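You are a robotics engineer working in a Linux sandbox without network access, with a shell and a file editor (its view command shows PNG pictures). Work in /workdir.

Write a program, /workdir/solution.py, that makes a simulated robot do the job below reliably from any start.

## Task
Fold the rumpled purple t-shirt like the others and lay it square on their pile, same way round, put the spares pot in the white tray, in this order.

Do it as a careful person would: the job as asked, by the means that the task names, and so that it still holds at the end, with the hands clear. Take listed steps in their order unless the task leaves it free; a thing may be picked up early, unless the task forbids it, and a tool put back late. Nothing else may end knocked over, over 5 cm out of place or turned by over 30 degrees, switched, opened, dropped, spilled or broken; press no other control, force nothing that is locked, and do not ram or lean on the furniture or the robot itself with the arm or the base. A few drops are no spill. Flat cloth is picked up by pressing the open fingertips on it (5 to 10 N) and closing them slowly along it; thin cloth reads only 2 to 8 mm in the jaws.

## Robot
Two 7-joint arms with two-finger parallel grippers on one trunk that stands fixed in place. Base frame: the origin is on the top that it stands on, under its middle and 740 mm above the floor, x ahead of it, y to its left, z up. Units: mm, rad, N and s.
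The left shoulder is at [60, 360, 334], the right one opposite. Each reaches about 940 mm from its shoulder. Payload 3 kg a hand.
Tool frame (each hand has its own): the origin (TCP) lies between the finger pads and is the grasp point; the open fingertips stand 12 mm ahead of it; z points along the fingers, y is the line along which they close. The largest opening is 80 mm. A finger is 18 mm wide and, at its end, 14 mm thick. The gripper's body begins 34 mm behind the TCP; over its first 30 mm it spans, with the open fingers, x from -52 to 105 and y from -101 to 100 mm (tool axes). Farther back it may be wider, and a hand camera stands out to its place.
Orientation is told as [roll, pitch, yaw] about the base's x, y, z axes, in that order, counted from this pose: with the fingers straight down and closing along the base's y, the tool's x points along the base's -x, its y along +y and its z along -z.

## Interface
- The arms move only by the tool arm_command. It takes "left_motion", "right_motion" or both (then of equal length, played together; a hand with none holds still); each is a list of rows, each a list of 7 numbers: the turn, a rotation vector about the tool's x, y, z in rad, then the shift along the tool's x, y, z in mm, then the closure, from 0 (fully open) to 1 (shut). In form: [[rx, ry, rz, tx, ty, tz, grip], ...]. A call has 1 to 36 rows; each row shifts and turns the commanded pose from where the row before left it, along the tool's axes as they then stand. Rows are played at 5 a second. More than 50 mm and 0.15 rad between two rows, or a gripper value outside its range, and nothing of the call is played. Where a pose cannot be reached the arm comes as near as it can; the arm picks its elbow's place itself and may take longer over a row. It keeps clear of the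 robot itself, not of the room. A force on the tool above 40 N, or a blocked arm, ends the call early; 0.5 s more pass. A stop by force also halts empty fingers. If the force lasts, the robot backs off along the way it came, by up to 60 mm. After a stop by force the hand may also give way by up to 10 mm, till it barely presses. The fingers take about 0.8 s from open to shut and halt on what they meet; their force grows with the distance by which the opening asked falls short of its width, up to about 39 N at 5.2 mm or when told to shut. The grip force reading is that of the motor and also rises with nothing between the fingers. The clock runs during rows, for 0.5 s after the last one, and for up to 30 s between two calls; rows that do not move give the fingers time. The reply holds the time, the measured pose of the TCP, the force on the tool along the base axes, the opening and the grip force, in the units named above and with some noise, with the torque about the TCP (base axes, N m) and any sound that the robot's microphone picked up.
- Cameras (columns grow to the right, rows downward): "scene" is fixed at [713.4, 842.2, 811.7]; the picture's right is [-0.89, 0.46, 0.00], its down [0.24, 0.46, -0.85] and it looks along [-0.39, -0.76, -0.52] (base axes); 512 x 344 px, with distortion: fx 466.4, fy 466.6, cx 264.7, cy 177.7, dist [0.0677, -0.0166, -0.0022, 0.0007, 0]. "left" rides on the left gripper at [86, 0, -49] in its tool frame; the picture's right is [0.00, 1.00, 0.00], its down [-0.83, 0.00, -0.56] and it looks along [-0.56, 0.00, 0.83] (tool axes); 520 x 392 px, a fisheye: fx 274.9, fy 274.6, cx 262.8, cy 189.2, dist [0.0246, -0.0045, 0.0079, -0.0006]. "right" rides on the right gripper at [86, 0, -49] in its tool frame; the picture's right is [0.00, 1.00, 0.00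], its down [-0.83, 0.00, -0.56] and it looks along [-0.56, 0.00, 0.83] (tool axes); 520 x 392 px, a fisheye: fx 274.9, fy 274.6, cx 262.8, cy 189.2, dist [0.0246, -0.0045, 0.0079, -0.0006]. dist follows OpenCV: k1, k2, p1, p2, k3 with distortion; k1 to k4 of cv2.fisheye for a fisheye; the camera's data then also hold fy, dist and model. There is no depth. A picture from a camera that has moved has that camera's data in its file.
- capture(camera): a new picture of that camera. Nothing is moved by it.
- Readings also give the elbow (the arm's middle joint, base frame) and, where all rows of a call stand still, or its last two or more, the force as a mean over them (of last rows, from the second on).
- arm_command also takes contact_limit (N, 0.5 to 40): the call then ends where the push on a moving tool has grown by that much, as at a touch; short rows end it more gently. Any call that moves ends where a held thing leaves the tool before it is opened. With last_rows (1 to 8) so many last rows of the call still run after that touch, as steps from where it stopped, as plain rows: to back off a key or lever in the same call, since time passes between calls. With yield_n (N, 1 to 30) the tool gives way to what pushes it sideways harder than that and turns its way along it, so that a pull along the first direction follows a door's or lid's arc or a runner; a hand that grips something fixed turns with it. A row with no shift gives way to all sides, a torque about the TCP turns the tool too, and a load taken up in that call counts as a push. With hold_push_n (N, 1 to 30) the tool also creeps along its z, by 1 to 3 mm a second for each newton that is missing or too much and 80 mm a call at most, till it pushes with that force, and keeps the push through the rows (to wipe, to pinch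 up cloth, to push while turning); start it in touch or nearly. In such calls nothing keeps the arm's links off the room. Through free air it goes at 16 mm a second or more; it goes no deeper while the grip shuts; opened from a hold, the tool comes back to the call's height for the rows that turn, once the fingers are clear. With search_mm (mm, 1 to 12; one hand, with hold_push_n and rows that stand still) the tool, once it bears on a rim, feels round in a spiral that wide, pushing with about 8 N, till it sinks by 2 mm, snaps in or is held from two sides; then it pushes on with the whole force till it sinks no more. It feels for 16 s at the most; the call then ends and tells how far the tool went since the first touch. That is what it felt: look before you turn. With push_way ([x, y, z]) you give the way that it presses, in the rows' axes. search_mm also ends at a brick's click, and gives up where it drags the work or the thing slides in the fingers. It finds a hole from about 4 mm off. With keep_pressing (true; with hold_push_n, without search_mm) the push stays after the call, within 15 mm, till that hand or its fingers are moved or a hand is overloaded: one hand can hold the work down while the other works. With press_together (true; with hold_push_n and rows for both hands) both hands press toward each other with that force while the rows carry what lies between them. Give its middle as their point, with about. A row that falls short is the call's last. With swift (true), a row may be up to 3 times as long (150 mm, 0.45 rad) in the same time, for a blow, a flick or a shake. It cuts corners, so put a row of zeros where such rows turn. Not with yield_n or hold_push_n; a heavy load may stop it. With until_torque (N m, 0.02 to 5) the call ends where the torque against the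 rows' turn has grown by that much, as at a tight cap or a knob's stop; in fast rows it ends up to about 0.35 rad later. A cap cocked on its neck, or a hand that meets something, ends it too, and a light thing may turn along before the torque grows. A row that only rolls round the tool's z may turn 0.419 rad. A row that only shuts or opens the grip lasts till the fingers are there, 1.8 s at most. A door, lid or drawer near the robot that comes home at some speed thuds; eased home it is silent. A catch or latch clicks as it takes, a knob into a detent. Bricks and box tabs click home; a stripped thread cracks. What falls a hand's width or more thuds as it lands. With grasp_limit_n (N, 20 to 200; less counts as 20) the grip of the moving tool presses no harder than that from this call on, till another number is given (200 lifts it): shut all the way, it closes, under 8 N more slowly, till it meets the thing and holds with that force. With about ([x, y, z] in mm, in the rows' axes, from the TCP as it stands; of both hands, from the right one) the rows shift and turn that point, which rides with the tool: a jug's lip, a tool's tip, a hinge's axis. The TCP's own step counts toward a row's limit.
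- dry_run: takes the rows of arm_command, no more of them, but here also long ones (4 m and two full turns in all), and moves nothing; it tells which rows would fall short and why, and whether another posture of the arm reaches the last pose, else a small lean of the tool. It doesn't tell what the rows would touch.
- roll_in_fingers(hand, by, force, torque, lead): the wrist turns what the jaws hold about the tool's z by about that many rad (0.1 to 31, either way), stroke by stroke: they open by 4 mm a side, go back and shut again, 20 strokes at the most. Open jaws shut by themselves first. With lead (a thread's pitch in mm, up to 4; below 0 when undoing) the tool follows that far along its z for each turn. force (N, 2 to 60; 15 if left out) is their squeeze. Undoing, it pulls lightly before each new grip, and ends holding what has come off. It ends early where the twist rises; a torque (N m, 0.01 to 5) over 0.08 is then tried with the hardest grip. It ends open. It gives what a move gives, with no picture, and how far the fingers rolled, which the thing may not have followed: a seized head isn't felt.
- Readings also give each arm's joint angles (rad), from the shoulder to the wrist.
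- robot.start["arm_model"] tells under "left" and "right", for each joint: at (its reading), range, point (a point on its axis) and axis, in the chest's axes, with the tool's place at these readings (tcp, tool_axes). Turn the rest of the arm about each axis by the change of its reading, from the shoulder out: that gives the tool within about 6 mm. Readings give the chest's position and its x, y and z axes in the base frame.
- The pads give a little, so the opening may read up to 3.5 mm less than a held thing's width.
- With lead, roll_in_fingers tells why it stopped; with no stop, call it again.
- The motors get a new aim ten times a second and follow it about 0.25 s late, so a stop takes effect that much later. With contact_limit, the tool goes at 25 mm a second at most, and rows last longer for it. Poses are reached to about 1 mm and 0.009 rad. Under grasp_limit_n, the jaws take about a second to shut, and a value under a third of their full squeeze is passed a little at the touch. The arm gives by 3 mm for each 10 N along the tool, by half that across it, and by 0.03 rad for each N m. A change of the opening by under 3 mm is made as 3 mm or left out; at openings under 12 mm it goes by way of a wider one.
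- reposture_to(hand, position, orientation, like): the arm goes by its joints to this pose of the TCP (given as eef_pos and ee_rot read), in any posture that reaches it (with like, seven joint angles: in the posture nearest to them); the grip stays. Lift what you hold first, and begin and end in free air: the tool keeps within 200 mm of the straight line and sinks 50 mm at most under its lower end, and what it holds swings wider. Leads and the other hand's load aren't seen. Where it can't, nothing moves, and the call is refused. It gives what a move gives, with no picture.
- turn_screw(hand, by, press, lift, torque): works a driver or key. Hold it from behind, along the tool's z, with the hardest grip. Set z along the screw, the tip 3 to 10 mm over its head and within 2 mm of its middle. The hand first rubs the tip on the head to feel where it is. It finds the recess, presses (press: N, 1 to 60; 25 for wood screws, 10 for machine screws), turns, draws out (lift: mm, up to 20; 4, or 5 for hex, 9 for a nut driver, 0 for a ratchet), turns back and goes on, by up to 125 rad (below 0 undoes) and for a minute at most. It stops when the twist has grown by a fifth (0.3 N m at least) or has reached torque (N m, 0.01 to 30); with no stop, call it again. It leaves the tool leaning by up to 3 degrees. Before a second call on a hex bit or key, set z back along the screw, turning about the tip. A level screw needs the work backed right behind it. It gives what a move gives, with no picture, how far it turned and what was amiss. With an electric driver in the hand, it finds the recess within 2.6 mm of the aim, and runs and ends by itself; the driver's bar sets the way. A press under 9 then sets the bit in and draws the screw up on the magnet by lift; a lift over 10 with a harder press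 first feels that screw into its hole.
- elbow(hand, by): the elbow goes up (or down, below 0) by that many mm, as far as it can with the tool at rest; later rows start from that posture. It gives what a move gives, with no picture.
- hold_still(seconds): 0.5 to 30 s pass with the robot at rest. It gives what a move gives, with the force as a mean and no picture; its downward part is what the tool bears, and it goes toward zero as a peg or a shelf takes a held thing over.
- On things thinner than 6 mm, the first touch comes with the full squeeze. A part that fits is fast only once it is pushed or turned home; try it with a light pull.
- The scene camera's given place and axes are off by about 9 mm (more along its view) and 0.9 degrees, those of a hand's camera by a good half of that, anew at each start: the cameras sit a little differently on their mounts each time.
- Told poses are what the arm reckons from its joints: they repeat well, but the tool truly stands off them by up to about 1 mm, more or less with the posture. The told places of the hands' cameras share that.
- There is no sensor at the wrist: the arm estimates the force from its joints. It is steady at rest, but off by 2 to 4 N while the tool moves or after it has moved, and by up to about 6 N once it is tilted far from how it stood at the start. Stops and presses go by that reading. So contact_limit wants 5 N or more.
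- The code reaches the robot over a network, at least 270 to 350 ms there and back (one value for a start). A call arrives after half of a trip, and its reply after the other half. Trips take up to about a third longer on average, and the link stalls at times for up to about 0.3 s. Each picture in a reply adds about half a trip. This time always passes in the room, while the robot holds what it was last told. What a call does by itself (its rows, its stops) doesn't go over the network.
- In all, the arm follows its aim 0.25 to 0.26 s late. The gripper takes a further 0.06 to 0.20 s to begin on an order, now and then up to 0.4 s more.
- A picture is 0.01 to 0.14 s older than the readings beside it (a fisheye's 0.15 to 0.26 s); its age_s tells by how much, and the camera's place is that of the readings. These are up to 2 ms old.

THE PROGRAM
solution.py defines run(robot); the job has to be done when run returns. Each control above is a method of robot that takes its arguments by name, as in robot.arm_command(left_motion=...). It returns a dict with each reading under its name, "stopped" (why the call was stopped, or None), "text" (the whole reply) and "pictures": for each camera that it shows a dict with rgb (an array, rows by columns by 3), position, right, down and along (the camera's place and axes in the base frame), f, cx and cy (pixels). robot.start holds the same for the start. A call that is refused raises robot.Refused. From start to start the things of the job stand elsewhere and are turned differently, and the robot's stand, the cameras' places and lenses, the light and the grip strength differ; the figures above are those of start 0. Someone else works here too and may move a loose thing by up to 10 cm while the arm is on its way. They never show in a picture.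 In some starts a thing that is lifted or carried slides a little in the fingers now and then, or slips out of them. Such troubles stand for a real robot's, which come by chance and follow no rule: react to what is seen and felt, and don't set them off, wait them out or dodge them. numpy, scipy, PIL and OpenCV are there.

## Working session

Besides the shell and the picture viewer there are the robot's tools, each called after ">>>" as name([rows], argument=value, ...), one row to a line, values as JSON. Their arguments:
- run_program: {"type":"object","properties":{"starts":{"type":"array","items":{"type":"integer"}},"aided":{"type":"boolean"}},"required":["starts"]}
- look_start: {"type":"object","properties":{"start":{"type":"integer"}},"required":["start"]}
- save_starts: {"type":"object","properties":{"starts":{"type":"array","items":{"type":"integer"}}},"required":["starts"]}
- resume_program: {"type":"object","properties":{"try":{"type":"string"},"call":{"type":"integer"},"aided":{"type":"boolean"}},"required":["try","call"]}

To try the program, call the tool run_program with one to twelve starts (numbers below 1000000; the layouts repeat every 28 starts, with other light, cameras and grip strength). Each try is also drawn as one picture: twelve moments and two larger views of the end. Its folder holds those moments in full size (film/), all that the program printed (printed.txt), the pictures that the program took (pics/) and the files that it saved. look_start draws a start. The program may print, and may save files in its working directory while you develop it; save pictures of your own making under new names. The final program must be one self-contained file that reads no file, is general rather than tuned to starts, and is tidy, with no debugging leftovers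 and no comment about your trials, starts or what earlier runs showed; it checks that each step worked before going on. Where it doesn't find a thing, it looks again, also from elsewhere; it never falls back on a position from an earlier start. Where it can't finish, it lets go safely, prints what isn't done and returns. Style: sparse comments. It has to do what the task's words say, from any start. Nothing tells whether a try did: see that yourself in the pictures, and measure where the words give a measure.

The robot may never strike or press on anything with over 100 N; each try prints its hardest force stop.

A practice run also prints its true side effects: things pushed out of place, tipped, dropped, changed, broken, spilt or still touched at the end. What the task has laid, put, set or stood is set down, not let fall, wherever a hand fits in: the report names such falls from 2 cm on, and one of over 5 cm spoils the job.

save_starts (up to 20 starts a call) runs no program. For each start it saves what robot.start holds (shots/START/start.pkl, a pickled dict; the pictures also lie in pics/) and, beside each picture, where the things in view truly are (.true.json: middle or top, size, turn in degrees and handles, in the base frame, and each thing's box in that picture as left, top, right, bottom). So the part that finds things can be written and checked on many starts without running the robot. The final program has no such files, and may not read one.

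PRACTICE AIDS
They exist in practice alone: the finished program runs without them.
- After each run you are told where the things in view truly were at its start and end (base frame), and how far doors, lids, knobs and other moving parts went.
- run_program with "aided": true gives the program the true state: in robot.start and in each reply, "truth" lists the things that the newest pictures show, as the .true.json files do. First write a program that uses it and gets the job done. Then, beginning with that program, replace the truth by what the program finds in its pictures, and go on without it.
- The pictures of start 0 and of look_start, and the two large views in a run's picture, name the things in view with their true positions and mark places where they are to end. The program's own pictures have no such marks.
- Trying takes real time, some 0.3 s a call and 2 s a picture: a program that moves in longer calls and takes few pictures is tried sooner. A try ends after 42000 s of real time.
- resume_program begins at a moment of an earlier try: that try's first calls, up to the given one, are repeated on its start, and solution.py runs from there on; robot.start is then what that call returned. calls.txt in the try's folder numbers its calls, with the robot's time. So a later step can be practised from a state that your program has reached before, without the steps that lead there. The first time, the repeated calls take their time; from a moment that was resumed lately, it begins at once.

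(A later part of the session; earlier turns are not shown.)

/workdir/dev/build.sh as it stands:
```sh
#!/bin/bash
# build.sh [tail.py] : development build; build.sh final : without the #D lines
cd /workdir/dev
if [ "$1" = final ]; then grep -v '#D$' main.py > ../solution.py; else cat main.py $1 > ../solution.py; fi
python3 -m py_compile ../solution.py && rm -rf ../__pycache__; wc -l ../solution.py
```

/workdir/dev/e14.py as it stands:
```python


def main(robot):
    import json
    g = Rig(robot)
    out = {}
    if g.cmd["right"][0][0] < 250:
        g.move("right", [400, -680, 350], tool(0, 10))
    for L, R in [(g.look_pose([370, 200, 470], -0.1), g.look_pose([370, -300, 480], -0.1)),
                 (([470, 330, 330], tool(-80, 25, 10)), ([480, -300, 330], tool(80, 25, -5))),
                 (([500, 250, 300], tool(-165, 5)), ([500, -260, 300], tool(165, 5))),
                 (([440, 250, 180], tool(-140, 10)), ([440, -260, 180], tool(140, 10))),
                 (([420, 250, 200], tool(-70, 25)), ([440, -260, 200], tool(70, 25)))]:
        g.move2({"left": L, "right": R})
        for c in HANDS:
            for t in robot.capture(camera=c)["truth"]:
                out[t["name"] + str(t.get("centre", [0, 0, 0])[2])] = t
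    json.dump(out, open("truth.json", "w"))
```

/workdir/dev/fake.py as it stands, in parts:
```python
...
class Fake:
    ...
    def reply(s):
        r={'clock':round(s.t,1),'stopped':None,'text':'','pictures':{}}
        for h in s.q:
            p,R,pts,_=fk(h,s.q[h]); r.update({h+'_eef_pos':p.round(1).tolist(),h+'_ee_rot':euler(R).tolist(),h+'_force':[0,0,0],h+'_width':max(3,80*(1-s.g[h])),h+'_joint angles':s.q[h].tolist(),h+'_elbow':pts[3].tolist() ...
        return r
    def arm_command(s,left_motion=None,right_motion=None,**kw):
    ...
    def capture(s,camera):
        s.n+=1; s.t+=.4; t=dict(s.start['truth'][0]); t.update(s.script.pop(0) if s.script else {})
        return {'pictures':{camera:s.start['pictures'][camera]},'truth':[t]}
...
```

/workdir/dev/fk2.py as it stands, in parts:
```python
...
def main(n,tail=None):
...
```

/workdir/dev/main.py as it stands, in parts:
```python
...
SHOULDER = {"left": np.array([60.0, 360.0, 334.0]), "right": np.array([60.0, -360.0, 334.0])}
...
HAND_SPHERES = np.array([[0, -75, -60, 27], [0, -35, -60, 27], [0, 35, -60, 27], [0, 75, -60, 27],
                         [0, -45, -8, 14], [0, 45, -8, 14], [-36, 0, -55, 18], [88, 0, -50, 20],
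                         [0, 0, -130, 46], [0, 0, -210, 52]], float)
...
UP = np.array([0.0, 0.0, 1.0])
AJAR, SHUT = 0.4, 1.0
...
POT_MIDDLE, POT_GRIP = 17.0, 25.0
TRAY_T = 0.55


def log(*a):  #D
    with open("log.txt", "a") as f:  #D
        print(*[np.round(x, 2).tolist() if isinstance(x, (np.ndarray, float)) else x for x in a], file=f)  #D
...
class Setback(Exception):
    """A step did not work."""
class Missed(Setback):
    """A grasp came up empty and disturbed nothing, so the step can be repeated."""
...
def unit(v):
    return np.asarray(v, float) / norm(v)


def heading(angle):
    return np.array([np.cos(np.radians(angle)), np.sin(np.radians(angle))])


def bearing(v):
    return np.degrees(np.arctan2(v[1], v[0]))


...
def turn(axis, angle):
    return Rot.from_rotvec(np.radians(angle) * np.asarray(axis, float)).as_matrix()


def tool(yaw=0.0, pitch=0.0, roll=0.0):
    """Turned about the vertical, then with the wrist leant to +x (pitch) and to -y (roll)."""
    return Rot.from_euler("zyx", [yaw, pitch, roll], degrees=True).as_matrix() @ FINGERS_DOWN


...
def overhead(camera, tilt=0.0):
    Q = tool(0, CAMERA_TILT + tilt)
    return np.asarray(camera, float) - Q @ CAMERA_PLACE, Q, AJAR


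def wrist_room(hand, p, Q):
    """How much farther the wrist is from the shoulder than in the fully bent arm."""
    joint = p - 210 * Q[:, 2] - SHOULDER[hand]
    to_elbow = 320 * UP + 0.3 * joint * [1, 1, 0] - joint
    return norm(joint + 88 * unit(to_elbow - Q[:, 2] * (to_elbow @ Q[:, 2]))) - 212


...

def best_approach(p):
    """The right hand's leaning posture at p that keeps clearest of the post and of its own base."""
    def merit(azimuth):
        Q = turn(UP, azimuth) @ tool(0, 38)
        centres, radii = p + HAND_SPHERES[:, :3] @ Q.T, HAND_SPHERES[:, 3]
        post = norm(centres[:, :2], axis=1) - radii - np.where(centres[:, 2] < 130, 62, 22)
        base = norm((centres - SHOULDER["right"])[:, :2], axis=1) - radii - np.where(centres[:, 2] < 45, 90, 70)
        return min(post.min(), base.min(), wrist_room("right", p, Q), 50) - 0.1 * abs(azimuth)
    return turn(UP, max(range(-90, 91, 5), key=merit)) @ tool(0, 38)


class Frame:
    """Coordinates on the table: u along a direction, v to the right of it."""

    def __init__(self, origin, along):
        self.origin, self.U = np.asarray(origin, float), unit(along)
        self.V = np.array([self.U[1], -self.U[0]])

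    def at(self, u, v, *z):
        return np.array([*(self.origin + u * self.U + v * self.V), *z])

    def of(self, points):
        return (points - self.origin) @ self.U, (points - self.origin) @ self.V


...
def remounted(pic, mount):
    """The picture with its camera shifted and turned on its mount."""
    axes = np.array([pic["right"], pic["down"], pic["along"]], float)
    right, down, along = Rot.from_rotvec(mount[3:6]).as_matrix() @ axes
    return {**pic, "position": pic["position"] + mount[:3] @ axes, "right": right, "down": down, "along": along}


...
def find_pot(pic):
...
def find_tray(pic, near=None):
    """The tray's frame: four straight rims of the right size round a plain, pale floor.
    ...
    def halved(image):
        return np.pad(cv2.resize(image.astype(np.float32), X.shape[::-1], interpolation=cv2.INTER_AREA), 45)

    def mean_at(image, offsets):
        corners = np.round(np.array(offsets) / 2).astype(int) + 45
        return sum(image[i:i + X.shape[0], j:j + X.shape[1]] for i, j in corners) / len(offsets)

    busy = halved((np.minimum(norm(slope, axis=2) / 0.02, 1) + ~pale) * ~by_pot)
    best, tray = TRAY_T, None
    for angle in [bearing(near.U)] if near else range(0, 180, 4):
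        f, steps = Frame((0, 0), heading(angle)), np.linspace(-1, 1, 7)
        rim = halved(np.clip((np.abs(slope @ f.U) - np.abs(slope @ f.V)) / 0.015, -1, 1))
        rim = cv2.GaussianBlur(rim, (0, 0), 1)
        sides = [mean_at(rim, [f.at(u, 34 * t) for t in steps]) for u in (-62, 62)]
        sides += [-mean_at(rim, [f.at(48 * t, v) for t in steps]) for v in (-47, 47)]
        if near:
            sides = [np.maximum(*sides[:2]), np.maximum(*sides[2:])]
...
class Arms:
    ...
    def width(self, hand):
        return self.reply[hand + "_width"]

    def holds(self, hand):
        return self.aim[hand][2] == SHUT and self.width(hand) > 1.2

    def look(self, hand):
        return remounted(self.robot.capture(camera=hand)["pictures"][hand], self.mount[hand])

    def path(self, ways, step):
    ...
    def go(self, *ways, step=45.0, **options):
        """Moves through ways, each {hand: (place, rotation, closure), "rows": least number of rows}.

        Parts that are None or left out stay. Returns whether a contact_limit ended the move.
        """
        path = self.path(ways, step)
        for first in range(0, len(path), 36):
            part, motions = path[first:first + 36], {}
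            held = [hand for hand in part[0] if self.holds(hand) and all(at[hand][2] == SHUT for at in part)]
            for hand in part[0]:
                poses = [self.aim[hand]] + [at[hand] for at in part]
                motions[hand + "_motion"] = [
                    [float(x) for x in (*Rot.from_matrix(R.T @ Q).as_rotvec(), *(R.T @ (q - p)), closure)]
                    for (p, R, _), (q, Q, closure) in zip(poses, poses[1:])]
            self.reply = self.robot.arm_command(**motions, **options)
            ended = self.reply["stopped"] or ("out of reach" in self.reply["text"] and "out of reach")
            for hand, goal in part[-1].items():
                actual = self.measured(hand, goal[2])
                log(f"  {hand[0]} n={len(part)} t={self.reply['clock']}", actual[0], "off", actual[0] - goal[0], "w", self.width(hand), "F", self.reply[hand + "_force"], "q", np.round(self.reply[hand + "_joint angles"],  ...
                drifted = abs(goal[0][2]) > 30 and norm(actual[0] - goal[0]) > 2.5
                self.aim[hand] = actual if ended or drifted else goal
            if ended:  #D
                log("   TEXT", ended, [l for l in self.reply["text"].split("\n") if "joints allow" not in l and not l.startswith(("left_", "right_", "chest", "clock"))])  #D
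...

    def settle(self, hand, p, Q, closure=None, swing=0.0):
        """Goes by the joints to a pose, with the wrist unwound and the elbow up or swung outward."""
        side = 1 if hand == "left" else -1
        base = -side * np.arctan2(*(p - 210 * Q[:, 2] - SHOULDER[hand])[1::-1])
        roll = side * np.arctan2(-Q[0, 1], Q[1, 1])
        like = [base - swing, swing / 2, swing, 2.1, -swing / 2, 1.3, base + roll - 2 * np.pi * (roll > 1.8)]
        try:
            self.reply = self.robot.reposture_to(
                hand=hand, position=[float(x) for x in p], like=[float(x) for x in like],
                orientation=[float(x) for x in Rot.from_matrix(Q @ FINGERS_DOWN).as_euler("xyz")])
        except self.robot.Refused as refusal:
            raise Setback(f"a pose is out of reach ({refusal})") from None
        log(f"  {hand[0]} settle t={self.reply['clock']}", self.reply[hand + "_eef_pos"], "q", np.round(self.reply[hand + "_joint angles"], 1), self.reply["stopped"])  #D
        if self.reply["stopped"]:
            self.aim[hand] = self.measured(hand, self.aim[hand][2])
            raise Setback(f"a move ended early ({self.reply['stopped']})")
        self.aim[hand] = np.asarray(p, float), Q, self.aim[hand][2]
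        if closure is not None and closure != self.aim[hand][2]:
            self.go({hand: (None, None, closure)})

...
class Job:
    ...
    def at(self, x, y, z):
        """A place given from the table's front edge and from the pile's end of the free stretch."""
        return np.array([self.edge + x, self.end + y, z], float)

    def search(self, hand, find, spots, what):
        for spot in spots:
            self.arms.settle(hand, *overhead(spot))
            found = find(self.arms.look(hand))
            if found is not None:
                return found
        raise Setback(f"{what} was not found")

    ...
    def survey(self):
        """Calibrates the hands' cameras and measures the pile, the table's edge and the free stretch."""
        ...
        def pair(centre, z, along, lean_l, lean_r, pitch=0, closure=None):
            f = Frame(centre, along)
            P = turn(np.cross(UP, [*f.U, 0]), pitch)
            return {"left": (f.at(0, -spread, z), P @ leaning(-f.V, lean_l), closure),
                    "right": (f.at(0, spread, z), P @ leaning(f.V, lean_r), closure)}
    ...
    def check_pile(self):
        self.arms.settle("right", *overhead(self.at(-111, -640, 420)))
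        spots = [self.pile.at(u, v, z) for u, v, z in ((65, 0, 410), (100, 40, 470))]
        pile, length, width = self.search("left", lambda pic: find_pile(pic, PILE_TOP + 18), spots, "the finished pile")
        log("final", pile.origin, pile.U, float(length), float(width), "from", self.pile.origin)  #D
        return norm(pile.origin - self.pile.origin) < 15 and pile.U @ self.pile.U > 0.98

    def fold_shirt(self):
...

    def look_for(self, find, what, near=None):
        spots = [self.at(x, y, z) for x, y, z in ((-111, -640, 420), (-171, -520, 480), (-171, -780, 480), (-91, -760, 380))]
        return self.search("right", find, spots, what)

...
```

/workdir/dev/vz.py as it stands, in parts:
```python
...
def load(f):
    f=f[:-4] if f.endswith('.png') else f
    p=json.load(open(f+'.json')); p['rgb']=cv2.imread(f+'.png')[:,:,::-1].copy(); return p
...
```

```bash
cd /workdir/dev; python3 - <<'E'
s=open('main.py').read()
s=s.replace("TRAY_T = 0.55\n","").replace("best, tray = TRAY_T, None","best, tray = 0.38 if near else 0.55, None")
old=s[s.index('def best_approach(p):'):s.index('class Frame:')]
new='''def approaches(p, leans=(38, 44)):
    """The right hand's leaning postures at p, those clearest of the post and of its own base first."""
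    def merit(azimuth, lean):
        Q = turn(UP, azimuth) @ tool(0, lean)
        centres, radii = p + HAND_SPHERES[:, :3] @ Q.T, HAND_SPHERES[:, 3]
        post = norm(centres[:, :2], axis=1) - radii - np.where(centres[:, 2] < 130, 62, 22)
        base = norm((centres - SHOULDER["right"])[:, :2], axis=1) - radii - np.where(centres[:, 2] < 45, 90, 70)
        return min(post.min(), base.min(), wrist_room("right", p, Q), 50) - 0.1 * abs(azimuth) - 3 * lean, Q
    rated = [merit(azimuth, lean) for azimuth in range(-90, 91, 10) for lean in leans]
    return [Q for _, Q in sorted(rated, key=lambda pair: -pair[0])]


def rows_between(poses):
    return [[float(x) for x in (*Rot.from_matrix(R.T @ Q).as_rotvec(), *(R.T @ (q - p)), closure)]
            for (p, R, _), (q, Q, closure) in zip(poses, poses[1:])]


'''
s=s.replace(old,new)
old=s[s.index('            for hand in part[0]:\n                poses'):s.index('            self.reply = self.robot.arm_command(')]
s=s.replace(old,'''            for hand in part[0]:
                motions[hand + "_motion"] = rows_between([self.aim[hand]] + [at[hand] for at in part])
''')
s=s.replace('''    def settle(self, hand''','''    def reaches(self, hand, places, Q):
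        rows = rows_between([self.aim[hand]] + [(p, Q, self.aim[hand][2]) for p in places])
        return "every row is in reach" in self.robot.dry_run(**{hand + "_motion": rows})["text"]

    def settle(self, hand''')
old=s[s.index('    def look_for(self'):]
new='''    def look_for(self, find, what):
        spots = [(-111, -640, 420), (-171, -520, 480), (-171, -780, 480), (-91, -760, 380), (-131, -900, 450)]
        return self.search("right", find, [self.at(*spot) for spot in spots], what)

    def take_pot(self, pot):
        arms = self.arms
        for _ in range(4):
            grip = np.array([*pot, POT_GRIP])
            nearer = grip + 5 * unit((SHOULDER["right"] - grip) * [1, 1, 0])
            choices = approaches(grip)
            Q = next((Q for Q in choices[:16] if arms.reaches("right", [grip - 110 * Q[:, 2], grip, nearer], Q)),
                     choices[0])
            arms.settle("right", grip - 110 * Q[:, 2] + 15 * UP, Q, 0.0)
            seen = find_pot(arms.look("right"))
            log("pot", pot, seen, bearing(-Q[:2, 2]), float(np.degrees(np.arccos(-Q[2, 2]))))  #D
            if seen is None:
                raise Missed("the pot is not where it was")
            moved, pot = norm(seen - pot), seen
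            if moved < 15:
                break
        arms.go({"right": ([*pot, POT_GRIP] - 55 * Q[:, 2],)})
        seen = find_pot(arms.look("right"))
        log("pot close", seen)  #D
        if seen is None or norm(seen - pot) > 12:
            raise Missed("the pot is not where it was")
        if arms.go({"right": ([*seen, POT_GRIP],), "rows": 4}, contact_limit=10):
            raise Missed("something is in the way of the pot")
        arms.go({"right": (None, None, SHUT)}, {"rows": 2}, grasp_limit_n=20)
        if not 28 < arms.width("right") < 42:
            raise Missed("the pot was missed")

    def carry_pot(self, tray):
        """Takes the pot low over the table, round the right arm's base, to above the tray."""
        start, Q0, _ = self.arms.aim["right"]
        goal = tray.at(0, 0, POT_GRIP + 36)
        base, Q1 = SHOULDER["right"], approaches(goal, (38,))[0]
        (r0, a0), (r1, a1) = ((norm((p - base)[:2]), bearing(p - base)) for p in (start, goal))
        twist, ways = Rot.from_matrix(Q0.T @ Q1).as_rotvec(), []
        for t in np.linspace(0, 1, 9):
            radius = max(r0 + t * (r1 - r0), min(235, r0 + 400 * t, r1 + 400 * (1 - t)))
            place = base[:2] + radius * heading(a0 + t * (a1 - a0))
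            z = np.interp(norm(place - tray.origin), (180, 230), (goal[2], POT_GRIP + 14))
            ways.append({"right": ([*place, z], Q0 @ Rot.from_rotvec(t * twist).as_matrix())})
        self.arms.go(*ways, step=25)
        return ways

    def set_pot_down(self, z):
        """Lowers the pot till it stands. Returns False if it meets something higher up than expected."""
        arms = self.arms
        p, Q, _ = arms.aim["right"]
        if arms.go({"right": ([*p[:2], z - 2],), "rows": 6}, contact_limit=6) and arms.place("right")[2] > z + 10:
            arms.go({"right": (p,)})
            return False
        log("placed at", arms.reply["right_eef_pos"])  #D
        arms.go({"right": (None, None, AJAR)}, {"rows": 2})
        arms.go({"right": (arms.place("right") - 15 * Q[:, 2] + 25 * UP,), "rows": 3},
                {"right": (p - 90 * Q[:, 2] + 60 * UP,)})
        return True

    def stow_pot(self):
        arms, wary = self.arms, True
        for tries_left in range(5, -1, -1):
            tray, pot = self.look_for(find_tray, "the tray"), self.look_for(find_pot, "the pot")
            arms.settle("right", *overhead(tray.at(0, 0, 330)))
            tray = find_tray(arms.look("right")) or tray
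            u, v = tray.of(pot)
            log("STEP pot", pot, tray.origin, u, v)  #D
            if abs(u) < 52 and abs(v) < 37:
                return
            if not tries_left:
                raise Setback("the pot could not be carried over")
            try:
                self.take_pot(pot)
                ways = self.carry_pot(tray)
                if wary and not find_tray(arms.look("right"), tray) or not self.set_pot_down(POT_GRIP + 4):
                    wary = False
                    arms.go(*ways[::-1], step=25)
                    self.set_pot_down(POT_GRIP)
            except Setback as setback:
                log("SETBACK", setback)  #D
                p, Q, _ = arms.aim["right"]
                if not (arms.holds("right") and arms.width("right") > 28 and self.set_pot_down(POT_GRIP)):
                    arms.go({"right": (None, None, 0.0)}, {"right": (p - 110 * Q[:, 2] + 30 * UP,)})


def run(robot):
    job = Job(robot)
    try:
        job.survey()
        job.fold_shirt()
        log("RESULT", job.check_pile())  #D
        job.stow_pot()
    except Exception:  #D
        import traceback  #D
        log(traceback.format_exc()[-900:])  #D
'''
s=s.replace(old,new)
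open('main.py','w').write(s)
E
./build.sh; cat fake.py | head -80; python3 - <<'E'
exec(open('/workdir/dev/main.py').read())
for p in ([119.5, -232], [146, -230], [100, -215], [48, -167], [200, -400],[251,-412],[40,-150]):
    print(p,[(round(bearing(-Q[:2,2])),round(np.degrees(np.arccos(-Q[2,2])))) for Q in approaches(np.array([*p,25.]))[:16]])
E
```

```text
916 ../solution.py
"""Kinematic stand-in for the robot: replays a program's motions and prints clearances."""
import pickle,json,sys,numpy as np
import kin
from kin import fk,ik,Rot,euler,orient
def spheres(h,q):
    p,R,pts,ax=fk(h,q); S,U,E,W,J=pts[1],pts[2],pts[3],pts[5],pts[6]
    a5=ax[4]*np.sign(ax[4]@(W-E)); F=W-384*a5
    o={'U':(U,62),'Um':((S+U)/2,62),'E':(E,68),'F':(F,60),'Fm':((F+W)/2,55),'W':(W,62),'W2':(W-90*a5,65),'J':(J,52),'J2':(J-R[:,2]*50,48),'fl':(p-R[:,2]*130,46)}
    for k,y in enumerate((-75,-35,0,35,75)): o['h%d'%k]=(p+R@[0,y,-60],27)
    o['box']=(p+R@[-36,0,-55],18); o['cam']=(p+R@[88,0,-50],18)
    return o
class Fake:
    class Refused(Exception): pass
    def __init__(s,n,typeB=None):
        s.start=pickle.load(open(f'/workdir/shots/{n}/start.pkl','rb'))
        s.start['truth']=json.load(open(f'/workdir/shots/{n}/pics/000_scene.true.json'))['things']
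        s.B=s.start['truth'][0]['centre'][1]<-60
        s.q={h:np.array(s.start[h+'_joint angles']) for h in ('left','right')}
        s.cmd={h:(np.array(s.start[h+'_eef_pos']),orient(*s.start[h+'_ee_rot'])) for h in s.q}
        s.g={h:0 for h in s.q}; s.t=0; s.n=0
    def margins(s):
        m={}; sp={h:spheres(h,s.q[h]) for h in s.q}; py=185 if s.B else 485
        def put(k,v):
            m[k]=min(m.get(k,1e9),v)
        for h,o in sp.items():
            by=360 if h=='left' else -360
            for k,(c,r) in o.items():
                put(h[0]+':back',c[0]-r+200); put(h[0]+':side',c[1]-r+(845 if s.B else 545))
                put(h[0]+':table:'+k,np.hypot(max(0,c[0]-471),max(0,c[2],-30-c[2]))-r)
                put(h[0]+':pile:'+k,np.linalg.norm(np.maximum(0,[abs(c[0]-273)-118,abs(c[1]-py)-98,c[2]-42]))-r)
                put(h[0]+':post:'+k,np.hypot(c[0],c[1])-r-(62 if c[2]<160 else 25))
                if k not in('U','Um','E','F','Fm','W2'): put(h[0]+':own:'+k,np.linalg.norm([c[0]-60,c[1]-by,max(0,c[2]-400)])-r-75)
                if h=='left':
                    for k2,(c2,r2) in sp['right'].items(): put('arms:'+k+'-'+k2,np.linalg.norm(c-c2)-r-r2)
            rg=np.array(kin.M[h]['range'])
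            for j in range(7): put(h[0]+':j%d'%(j+1),min(s.q[h][j]-rg[j,0],rg[j,1]-s.q[h][j])*200)
        return m
    def reply(s):
        r={'clock':round(s.t,1),'stopped':None,'text':'','pictures':{}}
        for h in s.q:
            p,R,pts,_=fk(h,s.q[h]); r.update({h+'_eef_pos':p.round(1).tolist(),h+'_ee_rot':euler(R).tolist(),h+'_force':[0,0,0],h+'_width':max(3,80*(1-s.g[h])),h+'_joint angles':s.q[h].tolist(),h+'_elbow':pts[3].tolist()})
        return r
    def arm_command(s,left_motion=None,right_motion=None,**kw):
        mo={h:m for h,m in(('left',left_motion),('right',right_motion)) if m}; n=len(list(mo.values())[0]); worst={}; s.n+=1
        for i in range(n):
            for h,m in mo.items():
                p,R=s.cmd[h]; r=np.array(m[i]); s.cmd[h]=p+R@r[3:6],R@Rot.from_rotvec(r[:3]).as_matrix(); s.g[h]=r[6]
                lim=3 if kw.get('swift') else 1
                assert np.linalg.norm(r[3:6])<=50*lim and np.linalg.norm(r[:3])<=.15*lim,(h,i,r)
                s.q[h],e,er=ik(h,*s.cmd[h],s.q[h],15); worst[h[0]+':reach']=min(worst.get(h[0]+':reach',99),99 if e<3 and er<.02 else -max(e,er*100))
            for k,v in s.margins().items(): worst[k]=min(worst.get(k,1e9),v)
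        s.t+=n*.2+.8
        grp={}
        for k,v in worst.items():
            kk=':'.join(k.split(':')[:(1 if k.startswith('arms') else 2)])
            if v<(8 if 'table' in k or 'pile' in k else 45 if 'arms' in k else 25) and v<grp.get(kk,(0,1e9))[1]: grp[kk]=(k,v)
        print(s.n,'t=%.0f'%s.t,' '.join('%s %s'%(h[0],s.cmd[h][0].round().astype(int).tolist()) for h in mo),' '.join('%s=%.0f'%x for x in grp.values()))
        return s.reply()
    def hold_still(s,seconds): s.t+=seconds; return s.reply()
    def capture(s,camera):
        s.n+=1; s.t+=.4; t=dict(s.start['truth'][0]); t.update(s.script.pop(0) if s.script else {})
        return {'pictures':{camera:s.start['pictures'][camera]},'truth':[t]}
    script=[]
[119.5, -232] [(40, 44), (60, 38), (50, 38), (70, 38), (50, 44), (30, 44), (90, 44), (60, 44), (40, 38), (80, 38), (80, 44), (70, 44), (30, 38), (90, 38), (20, 44), (20, 38)]
[146, -230] [(30, 44), (40, 44), (50, 38), (60, 38), (40, 38), (50, 44), (80, 44), (60, 44), (70, 44), (70, 38), (30, 38), (20, 44), (80, 38), (20, 38), (90, 44), (10, 44)]
[100, -215] [(50, 44), (70, 38), (60, 44), (60, 38), (80, 38), (70, 44), (40, 44), (90, 44), (50, 38), (80, 44), (90, 38), (40, 38), (30, 44), (30, 38), (20, 44), (20, 38)]
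[48, -167] [(70, 38), (20, 38), (60, 38), (30, 38), (50, 38), (40, 38), (20, 44), (10, 38), (80, 38), (10, 44), (30, 44), (0, 38), (70, 44), (60, 44), (90, 38), (40, 44)]
[200, -400] [(-10, 38), (0, 44), (10, 44), (-20, 38), (0, 38), (-10, 44), (-40, 44), (-30, 38), (-20, 44), (-30, 44), (10, 38), (20, 44), (-40, 38), (-50, 44), (20, 38), (-50, 38)]
[251, -412] [(0, 38), (-10, 38), (10, 38), (-20, 38), (-30, 38), (-40, 38), (20, 38), (-50, 38), (30, 38), (-60, 38), (0, 44), (-10, 44), (10, 44), (-20, 44), (20, 44), (-30, 44)]
[40, -150] [(10, 38), (0, 38), (20, 38), (10, 44), (0, 44), (60, 38), (70, 38), (30, 38), (-10, 38), (50, 38), (40, 38), (20, 44), (80, 38), (-10, 44), (-20, 38), (30, 44)]
```

```bash
cd /workdir/dev; python3 - <<'E'
s=open('main.py').read()
s=s.replace('''        return remounted(self.robot.capture(camera=hand)["pictures"][hand], self.mount[hand])
''','''        reply = self.robot.capture(camera=hand)
        log("   look", hand, reply["clock"], [{k: t[k] for k in ("own_corners", "neck") if k in t} for t in reply.get("truth", []) if t["name"] == "purple t-shirt"])  #D
        return remounted(reply["pictures"][hand], self.mount[hand])
''')
open('main.py','w').write(s)
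E
./build.sh
```

```text
918 ../solution.py
```

>>> run_program(starts=[3,14,16,21], aided=true)

```text
start 3: the program ran to its end; ended at 3 s after 2 calls; force stops 0; side effects: none; picture: runs/024_start3/film.png
truly, at the start (base frame, mm): purple t-shirt middle [279.0, 13.0, 22.0], its own corners (two of the hem, then the upper outer ends) [[334.0, 13.0, 3.0], [273.0, 9.0, 2.0], [275.0, 83.0, 1.0], [270.0, -110.0, 2.0]], the middle of its top edge [222.0, 0.0, 2.0], 22% lying open; spares pot middle [64.0, -194.0, 17.0], turned -101.0 degrees; order tray top [256.0, -355.0, 4.0], turned 148.0 degrees; white tray middle [256.0, -355.0, 11.0], turned 148.0 degrees
truly, at the end (base frame, mm): purple t-shirt middle [279.0, 13.0, 22.0], its own corners (two of the hem, then the upper outer ends) [[334.0, 13.0, 3.0], [273.0, 9.0, 2.0], [275.0, 83.0, 1.0], [270.0, -110.0, 2.0]], the middle of its top edge [222.0, 0.0, 2.0], 22% lying open; spares pot middle [64.0, -194.0, 17.0], turned -101.0 degrees; order tray top [256.0, -355.0, 4.0], turned 148.0 degrees; white tray middle [256.0, -355.0, 11.0], turned 148.0 degrees

start 14: the program ran to its end; ended at 5 s after 2 calls; force stops 0; side effects: none; picture: runs/024_start14/film.png
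truly, at the start (base frame, mm): purple t-shirt middle [300.0, -230.0, 22.0], its own corners (two of the hem, then the upper outer ends) [[355.0, -222.0, 3.0], [295.0, -234.0, 2.0], [286.0, -161.0, 1.0], [310.0, -352.0, 2.0]], the middle of its top edge [246.0, -251.0, 2.0], 22% lying open; spares pot middle [153.0, -620.0, 17.0], turned 41.0 degrees; order tray top [336.0, -552.0, 4.0], turned 117.0 degrees; white tray middle [336.0, -552.0, 11.0], turned 117.0 degrees
truly, at the end (base frame, mm): purple t-shirt middle [300.0, -230.0, 22.0], its own corners (two of the hem, then the upper outer ends) [[355.0, -222.0, 3.0], [295.0, -234.0, 2.0], [286.0, -161.0, 1.0], [310.0, -352.0, 2.0]], the middle of its top edge [246.0, -251.0, 2.0], 22% lying open; spares pot middle [153.0, -620.0, 17.0], turned 41.0 degrees; order tray top [336.0, -552.0, 4.0], turned 117.0 degrees; folded purple t-shirt middle [275.0, 185.0, 31.0], turned 91.0 degrees; folded purple t-shirt middle [265.0, 181.0, 10.0], turned 89.0 degrees

start 16: the program ran to its end; ended at 3 s after 2 calls; force stops 0; side effects: none; picture: runs/024_start16/film.png
truly, at the start (base frame, mm): purple t-shirt middle [277.0, 143.0, 22.0], its own corners (two of the hem, then the upper outer ends) [[330.0, 159.0, 3.0], [272.0, 138.0, 2.0], [253.0, 209.0, 1.0], [304.0, 23.0, 2.0]], the middle of its top edge [226.0, 115.0, 2.0], 22% lying open; spares pot middle [86.0, -82.0, 17.0], turned -57.0 degrees; order tray top [394.0, -273.0, 4.0], turned 95.0 degrees; white tray middle [394.0, -273.0, 11.0], turned 95.0 degrees
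truly, at the end (base frame, mm): purple t-shirt middle [277.0, 143.0, 22.0], its own corners (two of the hem, then the upper outer ends) [[330.0, 159.0, 3.0], [272.0, 138.0, 2.0], [253.0, 209.0, 1.0], [304.0, 23.0, 2.0]], the middle of its top edge [226.0, 115.0, 2.0], 22% lying open; spares pot middle [86.0, -82.0, 17.0], turned -57.0 degrees; order tray top [394.0, -273.0, 4.0], turned 95.0 degrees; white tray middle [394.0, -273.0, 11.0], turned 95.0 degrees

start 21: the program ran to its end; ended at 3 s after 2 calls; force stops 0; side effects: none; picture: runs/024_start21/film.png
truly, at the start (base frame, mm): purple t-shirt middle [277.0, 157.0, 22.0], its own corners (two of the hem, then the upper outer ends) [[322.0, 189.0, 3.0], [274.0, 150.0, 2.0], [233.0, 211.0, 1.0], [343.0, 53.0, 2.0]], the middle of its top edge [239.0, 113.0, 2.0], 22% lying open; spares pot middle [104.0, -213.0, 17.0], turned 63.0 degrees; order tray top [321.0, -135.0, 4.0], turned 125.0 degrees; white tray middle [321.0, -135.0, 11.0], turned 125.0 degrees
truly, at the end (base frame, mm): purple t-shirt middle [277.0, 157.0, 22.0], its own corners (two of the hem, then the upper outer ends) [[322.0, 189.0, 3.0], [274.0, 150.0, 2.0], [233.0, 211.0, 1.0], [343.0, 53.0, 2.0]], the middle of its top edge [239.0, 113.0, 2.0], 22% lying open; spares pot middle [104.0, -213.0, 17.0], turned 63.0 degrees; order tray top [321.0, -135.0, 4.0], turned 125.0 degrees; white tray middle [321.0, -135.0, 11.0], turned 125.0 degrees
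```

```bash
cd /workdir; cat runs/024_start3/log.txt | cut -c1-300; python3 - <<'E'
import pickle
d=pickle.load(open('shots/3/start.pkl','rb')); print(d.keys())
E
grep -n "truth" dev/e14.py dev/lib0.py | head
```

```text
  l n=9 t=2.5 [403.8, 200.1, 377.4] off [-0.58, 0.1, 0.22] w 48.3 F [0.4, -0.3, 0.0] q [0.3, -0.1, -0.0, 2.1, 0.2, 1.9, 0.3]
  r n=9 t=2.5 [404.1, -299.7, 387.5] off [-0.28, 0.3, 0.32] w 47.9 F [1.1, -0.3, -1.3] q [0.1, -0.2, 0.1, 2.1, 0.1, 1.9, 0.1]
Traceback (most recent call last):
  File "solution.py", line 912, in run
    job.survey()
    ~~~~~~~~~~^^
  File "solution.py", line 530, in survey
    pics = {hand: [arms.look(hand)] for hand in HANDS}
                   ~~~~~~~~~^^^^^^
  File "solution.py", line 420, in look
    log("   look", hand, reply["clock"], [{k: t[k] for k in ("own_corners", "neck") if k in t} for t in reply.get("truth", []) if t["name"] == "purple t-shirt"])  #D
                         ~~~~~^^^^^^^^^
KeyError: 'clock'

dict_keys(['stopped', 'text', 'clock', 'left_eef_pos', 'left_ee_rot', 'left_force', 'left_torque', 'left_width', 'left_finger_force', 'left_joint angles', 'left_elbow', 'right_eef_pos', 'right_ee_rot', 'right_force', 'right_torque', 'right_width', 'right_finger_force', 'right_joint angles', 'right_elbow', 'chest position', 'chest axes', 'pictures', 'arm_model'])
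dev/e14.py:16:            for t in robot.capture(camera=c)["truth"]:
dev/e14.py:18:    json.dump(out, open("truth.json", "w"))
dev/lib0.py:91:        for x in r.get("truth", []):
dev/lib0.py:93:                self.truth = x
```

```bash
cd /workdir/dev; sed -i 's/hand, reply\["clock"\], \[{k: t\[k\] for k in ("own_corners", "neck") if k in t} for t in reply.get("truth", \[\]) if t\["name"\] == "purple t-shirt"\])/hand, [(t.get("own_corners"), t.get("neck")) for t in reply.get("truth") or [] if t["name"] == "purple t-shirt"])/' main.py; grep -n '"   look"' main.py; ./build.sh
```

```text
420:        log("   look", hand, [(t.get("own_corners"), t.get("neck")) for t in reply.get("truth") or [] if t["name"] == "purple t-shirt"])  #D
918 ../solution.py
```

>>> run_program(starts=[3,14,16,21], aided=true)

```text
start 3: the program ran to its end; ended at 148 s after 56 calls; force stops 0; side effects: none; picture: runs/025_start3/film.png
truly, at the start (base frame, mm): purple t-shirt middle [279.0, 13.0, 22.0], its own corners (two of the hem, then the upper outer ends) [[334.0, 13.0, 3.0], [273.0, 9.0, 2.0], [275.0, 83.0, 1.0], [270.0, -110.0, 2.0]], the middle of its top edge [222.0, 0.0, 2.0], 22% lying open; spares pot middle [64.0, -194.0, 17.0], turned -101.0 degrees; order tray top [256.0, -355.0, 4.0], turned 148.0 degrees; white tray middle [256.0, -355.0, 11.0], turned 148.0 degrees
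truly, at the end (base frame, mm): purple t-shirt middle [324.0, 150.0, 7.0], its own corners (two of the hem, then the upper outer ends) [[333.0, -67.0, 18.0], [289.0, -70.0, 13.0], [402.0, 250.0, 7.0], [302.0, 273.0, 20.0]], the middle of its top edge [344.0, 341.0, 2.0], 49% lying open; spares pot middle [64.0, -194.0, 17.0], turned -101.0 degrees; order tray top [256.0, -355.0, 4.0], turned 148.0 degrees; white tray middle [256.0, -355.0, 11.0], turned 148.0 degrees

start 14: the program ran to its end; ended at 67 s after 30 calls; force stops 0; side effects: order tee is still touched; picture: runs/025_start14/film.png
truly, at the start (base frame, mm): purple t-shirt middle [300.0, -230.0, 22.0], its own corners (two of the hem, then the upper outer ends) [[355.0, -222.0, 3.0], [295.0, -234.0, 2.0], [286.0, -161.0, 1.0], [310.0, -352.0, 2.0]], the middle of its top edge [246.0, -251.0, 2.0], 22% lying open; spares pot middle [153.0, -620.0, 17.0], turned 41.0 degrees; order tray top [336.0, -552.0, 4.0], turned 117.0 degrees; white tray middle [336.0, -552.0, 11.0], turned 117.0 degrees
truly, at the end (base frame, mm): purple t-shirt middle [271.0, -148.0, 26.0], its own corners (two of the hem, then the upper outer ends) [[211.0, -181.0, 2.0], [240.0, -395.0, 69.0], [425.0, -148.0, 7.0], [228.0, -140.0, 127.0]], the middle of its top edge [246.0, 32.0, 8.0], 38% lying open; spares pot middle [153.0, -620.0, 17.0], turned 41.0 degrees; order tray top [336.0, -552.0, 4.0], turned 117.0 degrees; white tray middle [336.0, -552.0, 11.0], turned 117.0 degrees; folded purple t-shirt middle [275.0, 185.0, 31.0], turned 91.0 degrees; folded purple t-shirt middle [265.0, 181.0, 10.0], turned 89.0 degrees

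start 16: the program ran to its end; ended at 152 s after 56 calls; force stops 1, the hardest at 49 N; side effects: none; picture: runs/025_start16/film.png
truly, at the start (base frame, mm): purple t-shirt middle [277.0, 143.0, 22.0], its own corners (two of the hem, then the upper outer ends) [[330.0, 159.0, 3.0], [272.0, 138.0, 2.0], [253.0, 209.0, 1.0], [304.0, 23.0, 2.0]], the middle of its top edge [226.0, 115.0, 2.0], 22% lying open; spares pot middle [86.0, -82.0, 17.0], turned -57.0 degrees; order tray top [394.0, -273.0, 4.0], turned 95.0 degrees; white tray middle [394.0, -273.0, 11.0], turned 95.0 degrees
truly, at the end (base frame, mm): purple t-shirt middle [331.0, 158.0, 8.0], its own corners (two of the hem, then the upper outer ends) [[322.0, -63.0, 23.0], [288.0, -41.0, 6.0], [403.0, 295.0, 8.0], [298.0, 273.0, 21.0]], the middle of its top edge [359.0, 336.0, 2.0], 45% lying open; spares pot middle [86.0, -82.0, 17.0], turned -57.0 degrees; order tray top [394.0, -273.0, 4.0], turned 95.0 degrees; white tray middle [394.0, -273.0, 11.0], turned 95.0 degrees

start 21: the program ran to its end; ended at 143 s after 54 calls; force stops 1, the hardest at 71 N; side effects: order tee is still touched; picture: runs/025_start21/film.png
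truly, at the start (base frame, mm): purple t-shirt middle [277.0, 157.0, 22.0], its own corners (two of the hem, then the upper outer ends) [[322.0, 189.0, 3.0], [274.0, 150.0, 2.0], [233.0, 211.0, 1.0], [343.0, 53.0, 2.0]], the middle of its top edge [239.0, 113.0, 2.0], 22% lying open; spares pot middle [104.0, -213.0, 17.0], turned 63.0 degrees; order tray top [321.0, -135.0, 4.0], turned 125.0 degrees; white tray middle [321.0, -135.0, 11.0], turned 125.0 degrees
truly, at the end (base frame, mm): purple t-shirt middle [334.0, 166.0, 7.0], its own corners (two of the hem, then the upper outer ends) [[344.0, -50.0, 9.0], [275.0, -52.0, 8.0], [404.0, 291.0, 10.0], [304.0, 284.0, 21.0]], the middle of its top edge [368.0, 353.0, 2.0], 49% lying open; spares pot middle [104.0, -213.0, 17.0], turned 63.0 degrees; order tray top [320.0, -133.0, 4.0], turned 127.0 degrees; white tray middle [320.0, -133.0, 11.0], turned 127.0 degrees
```

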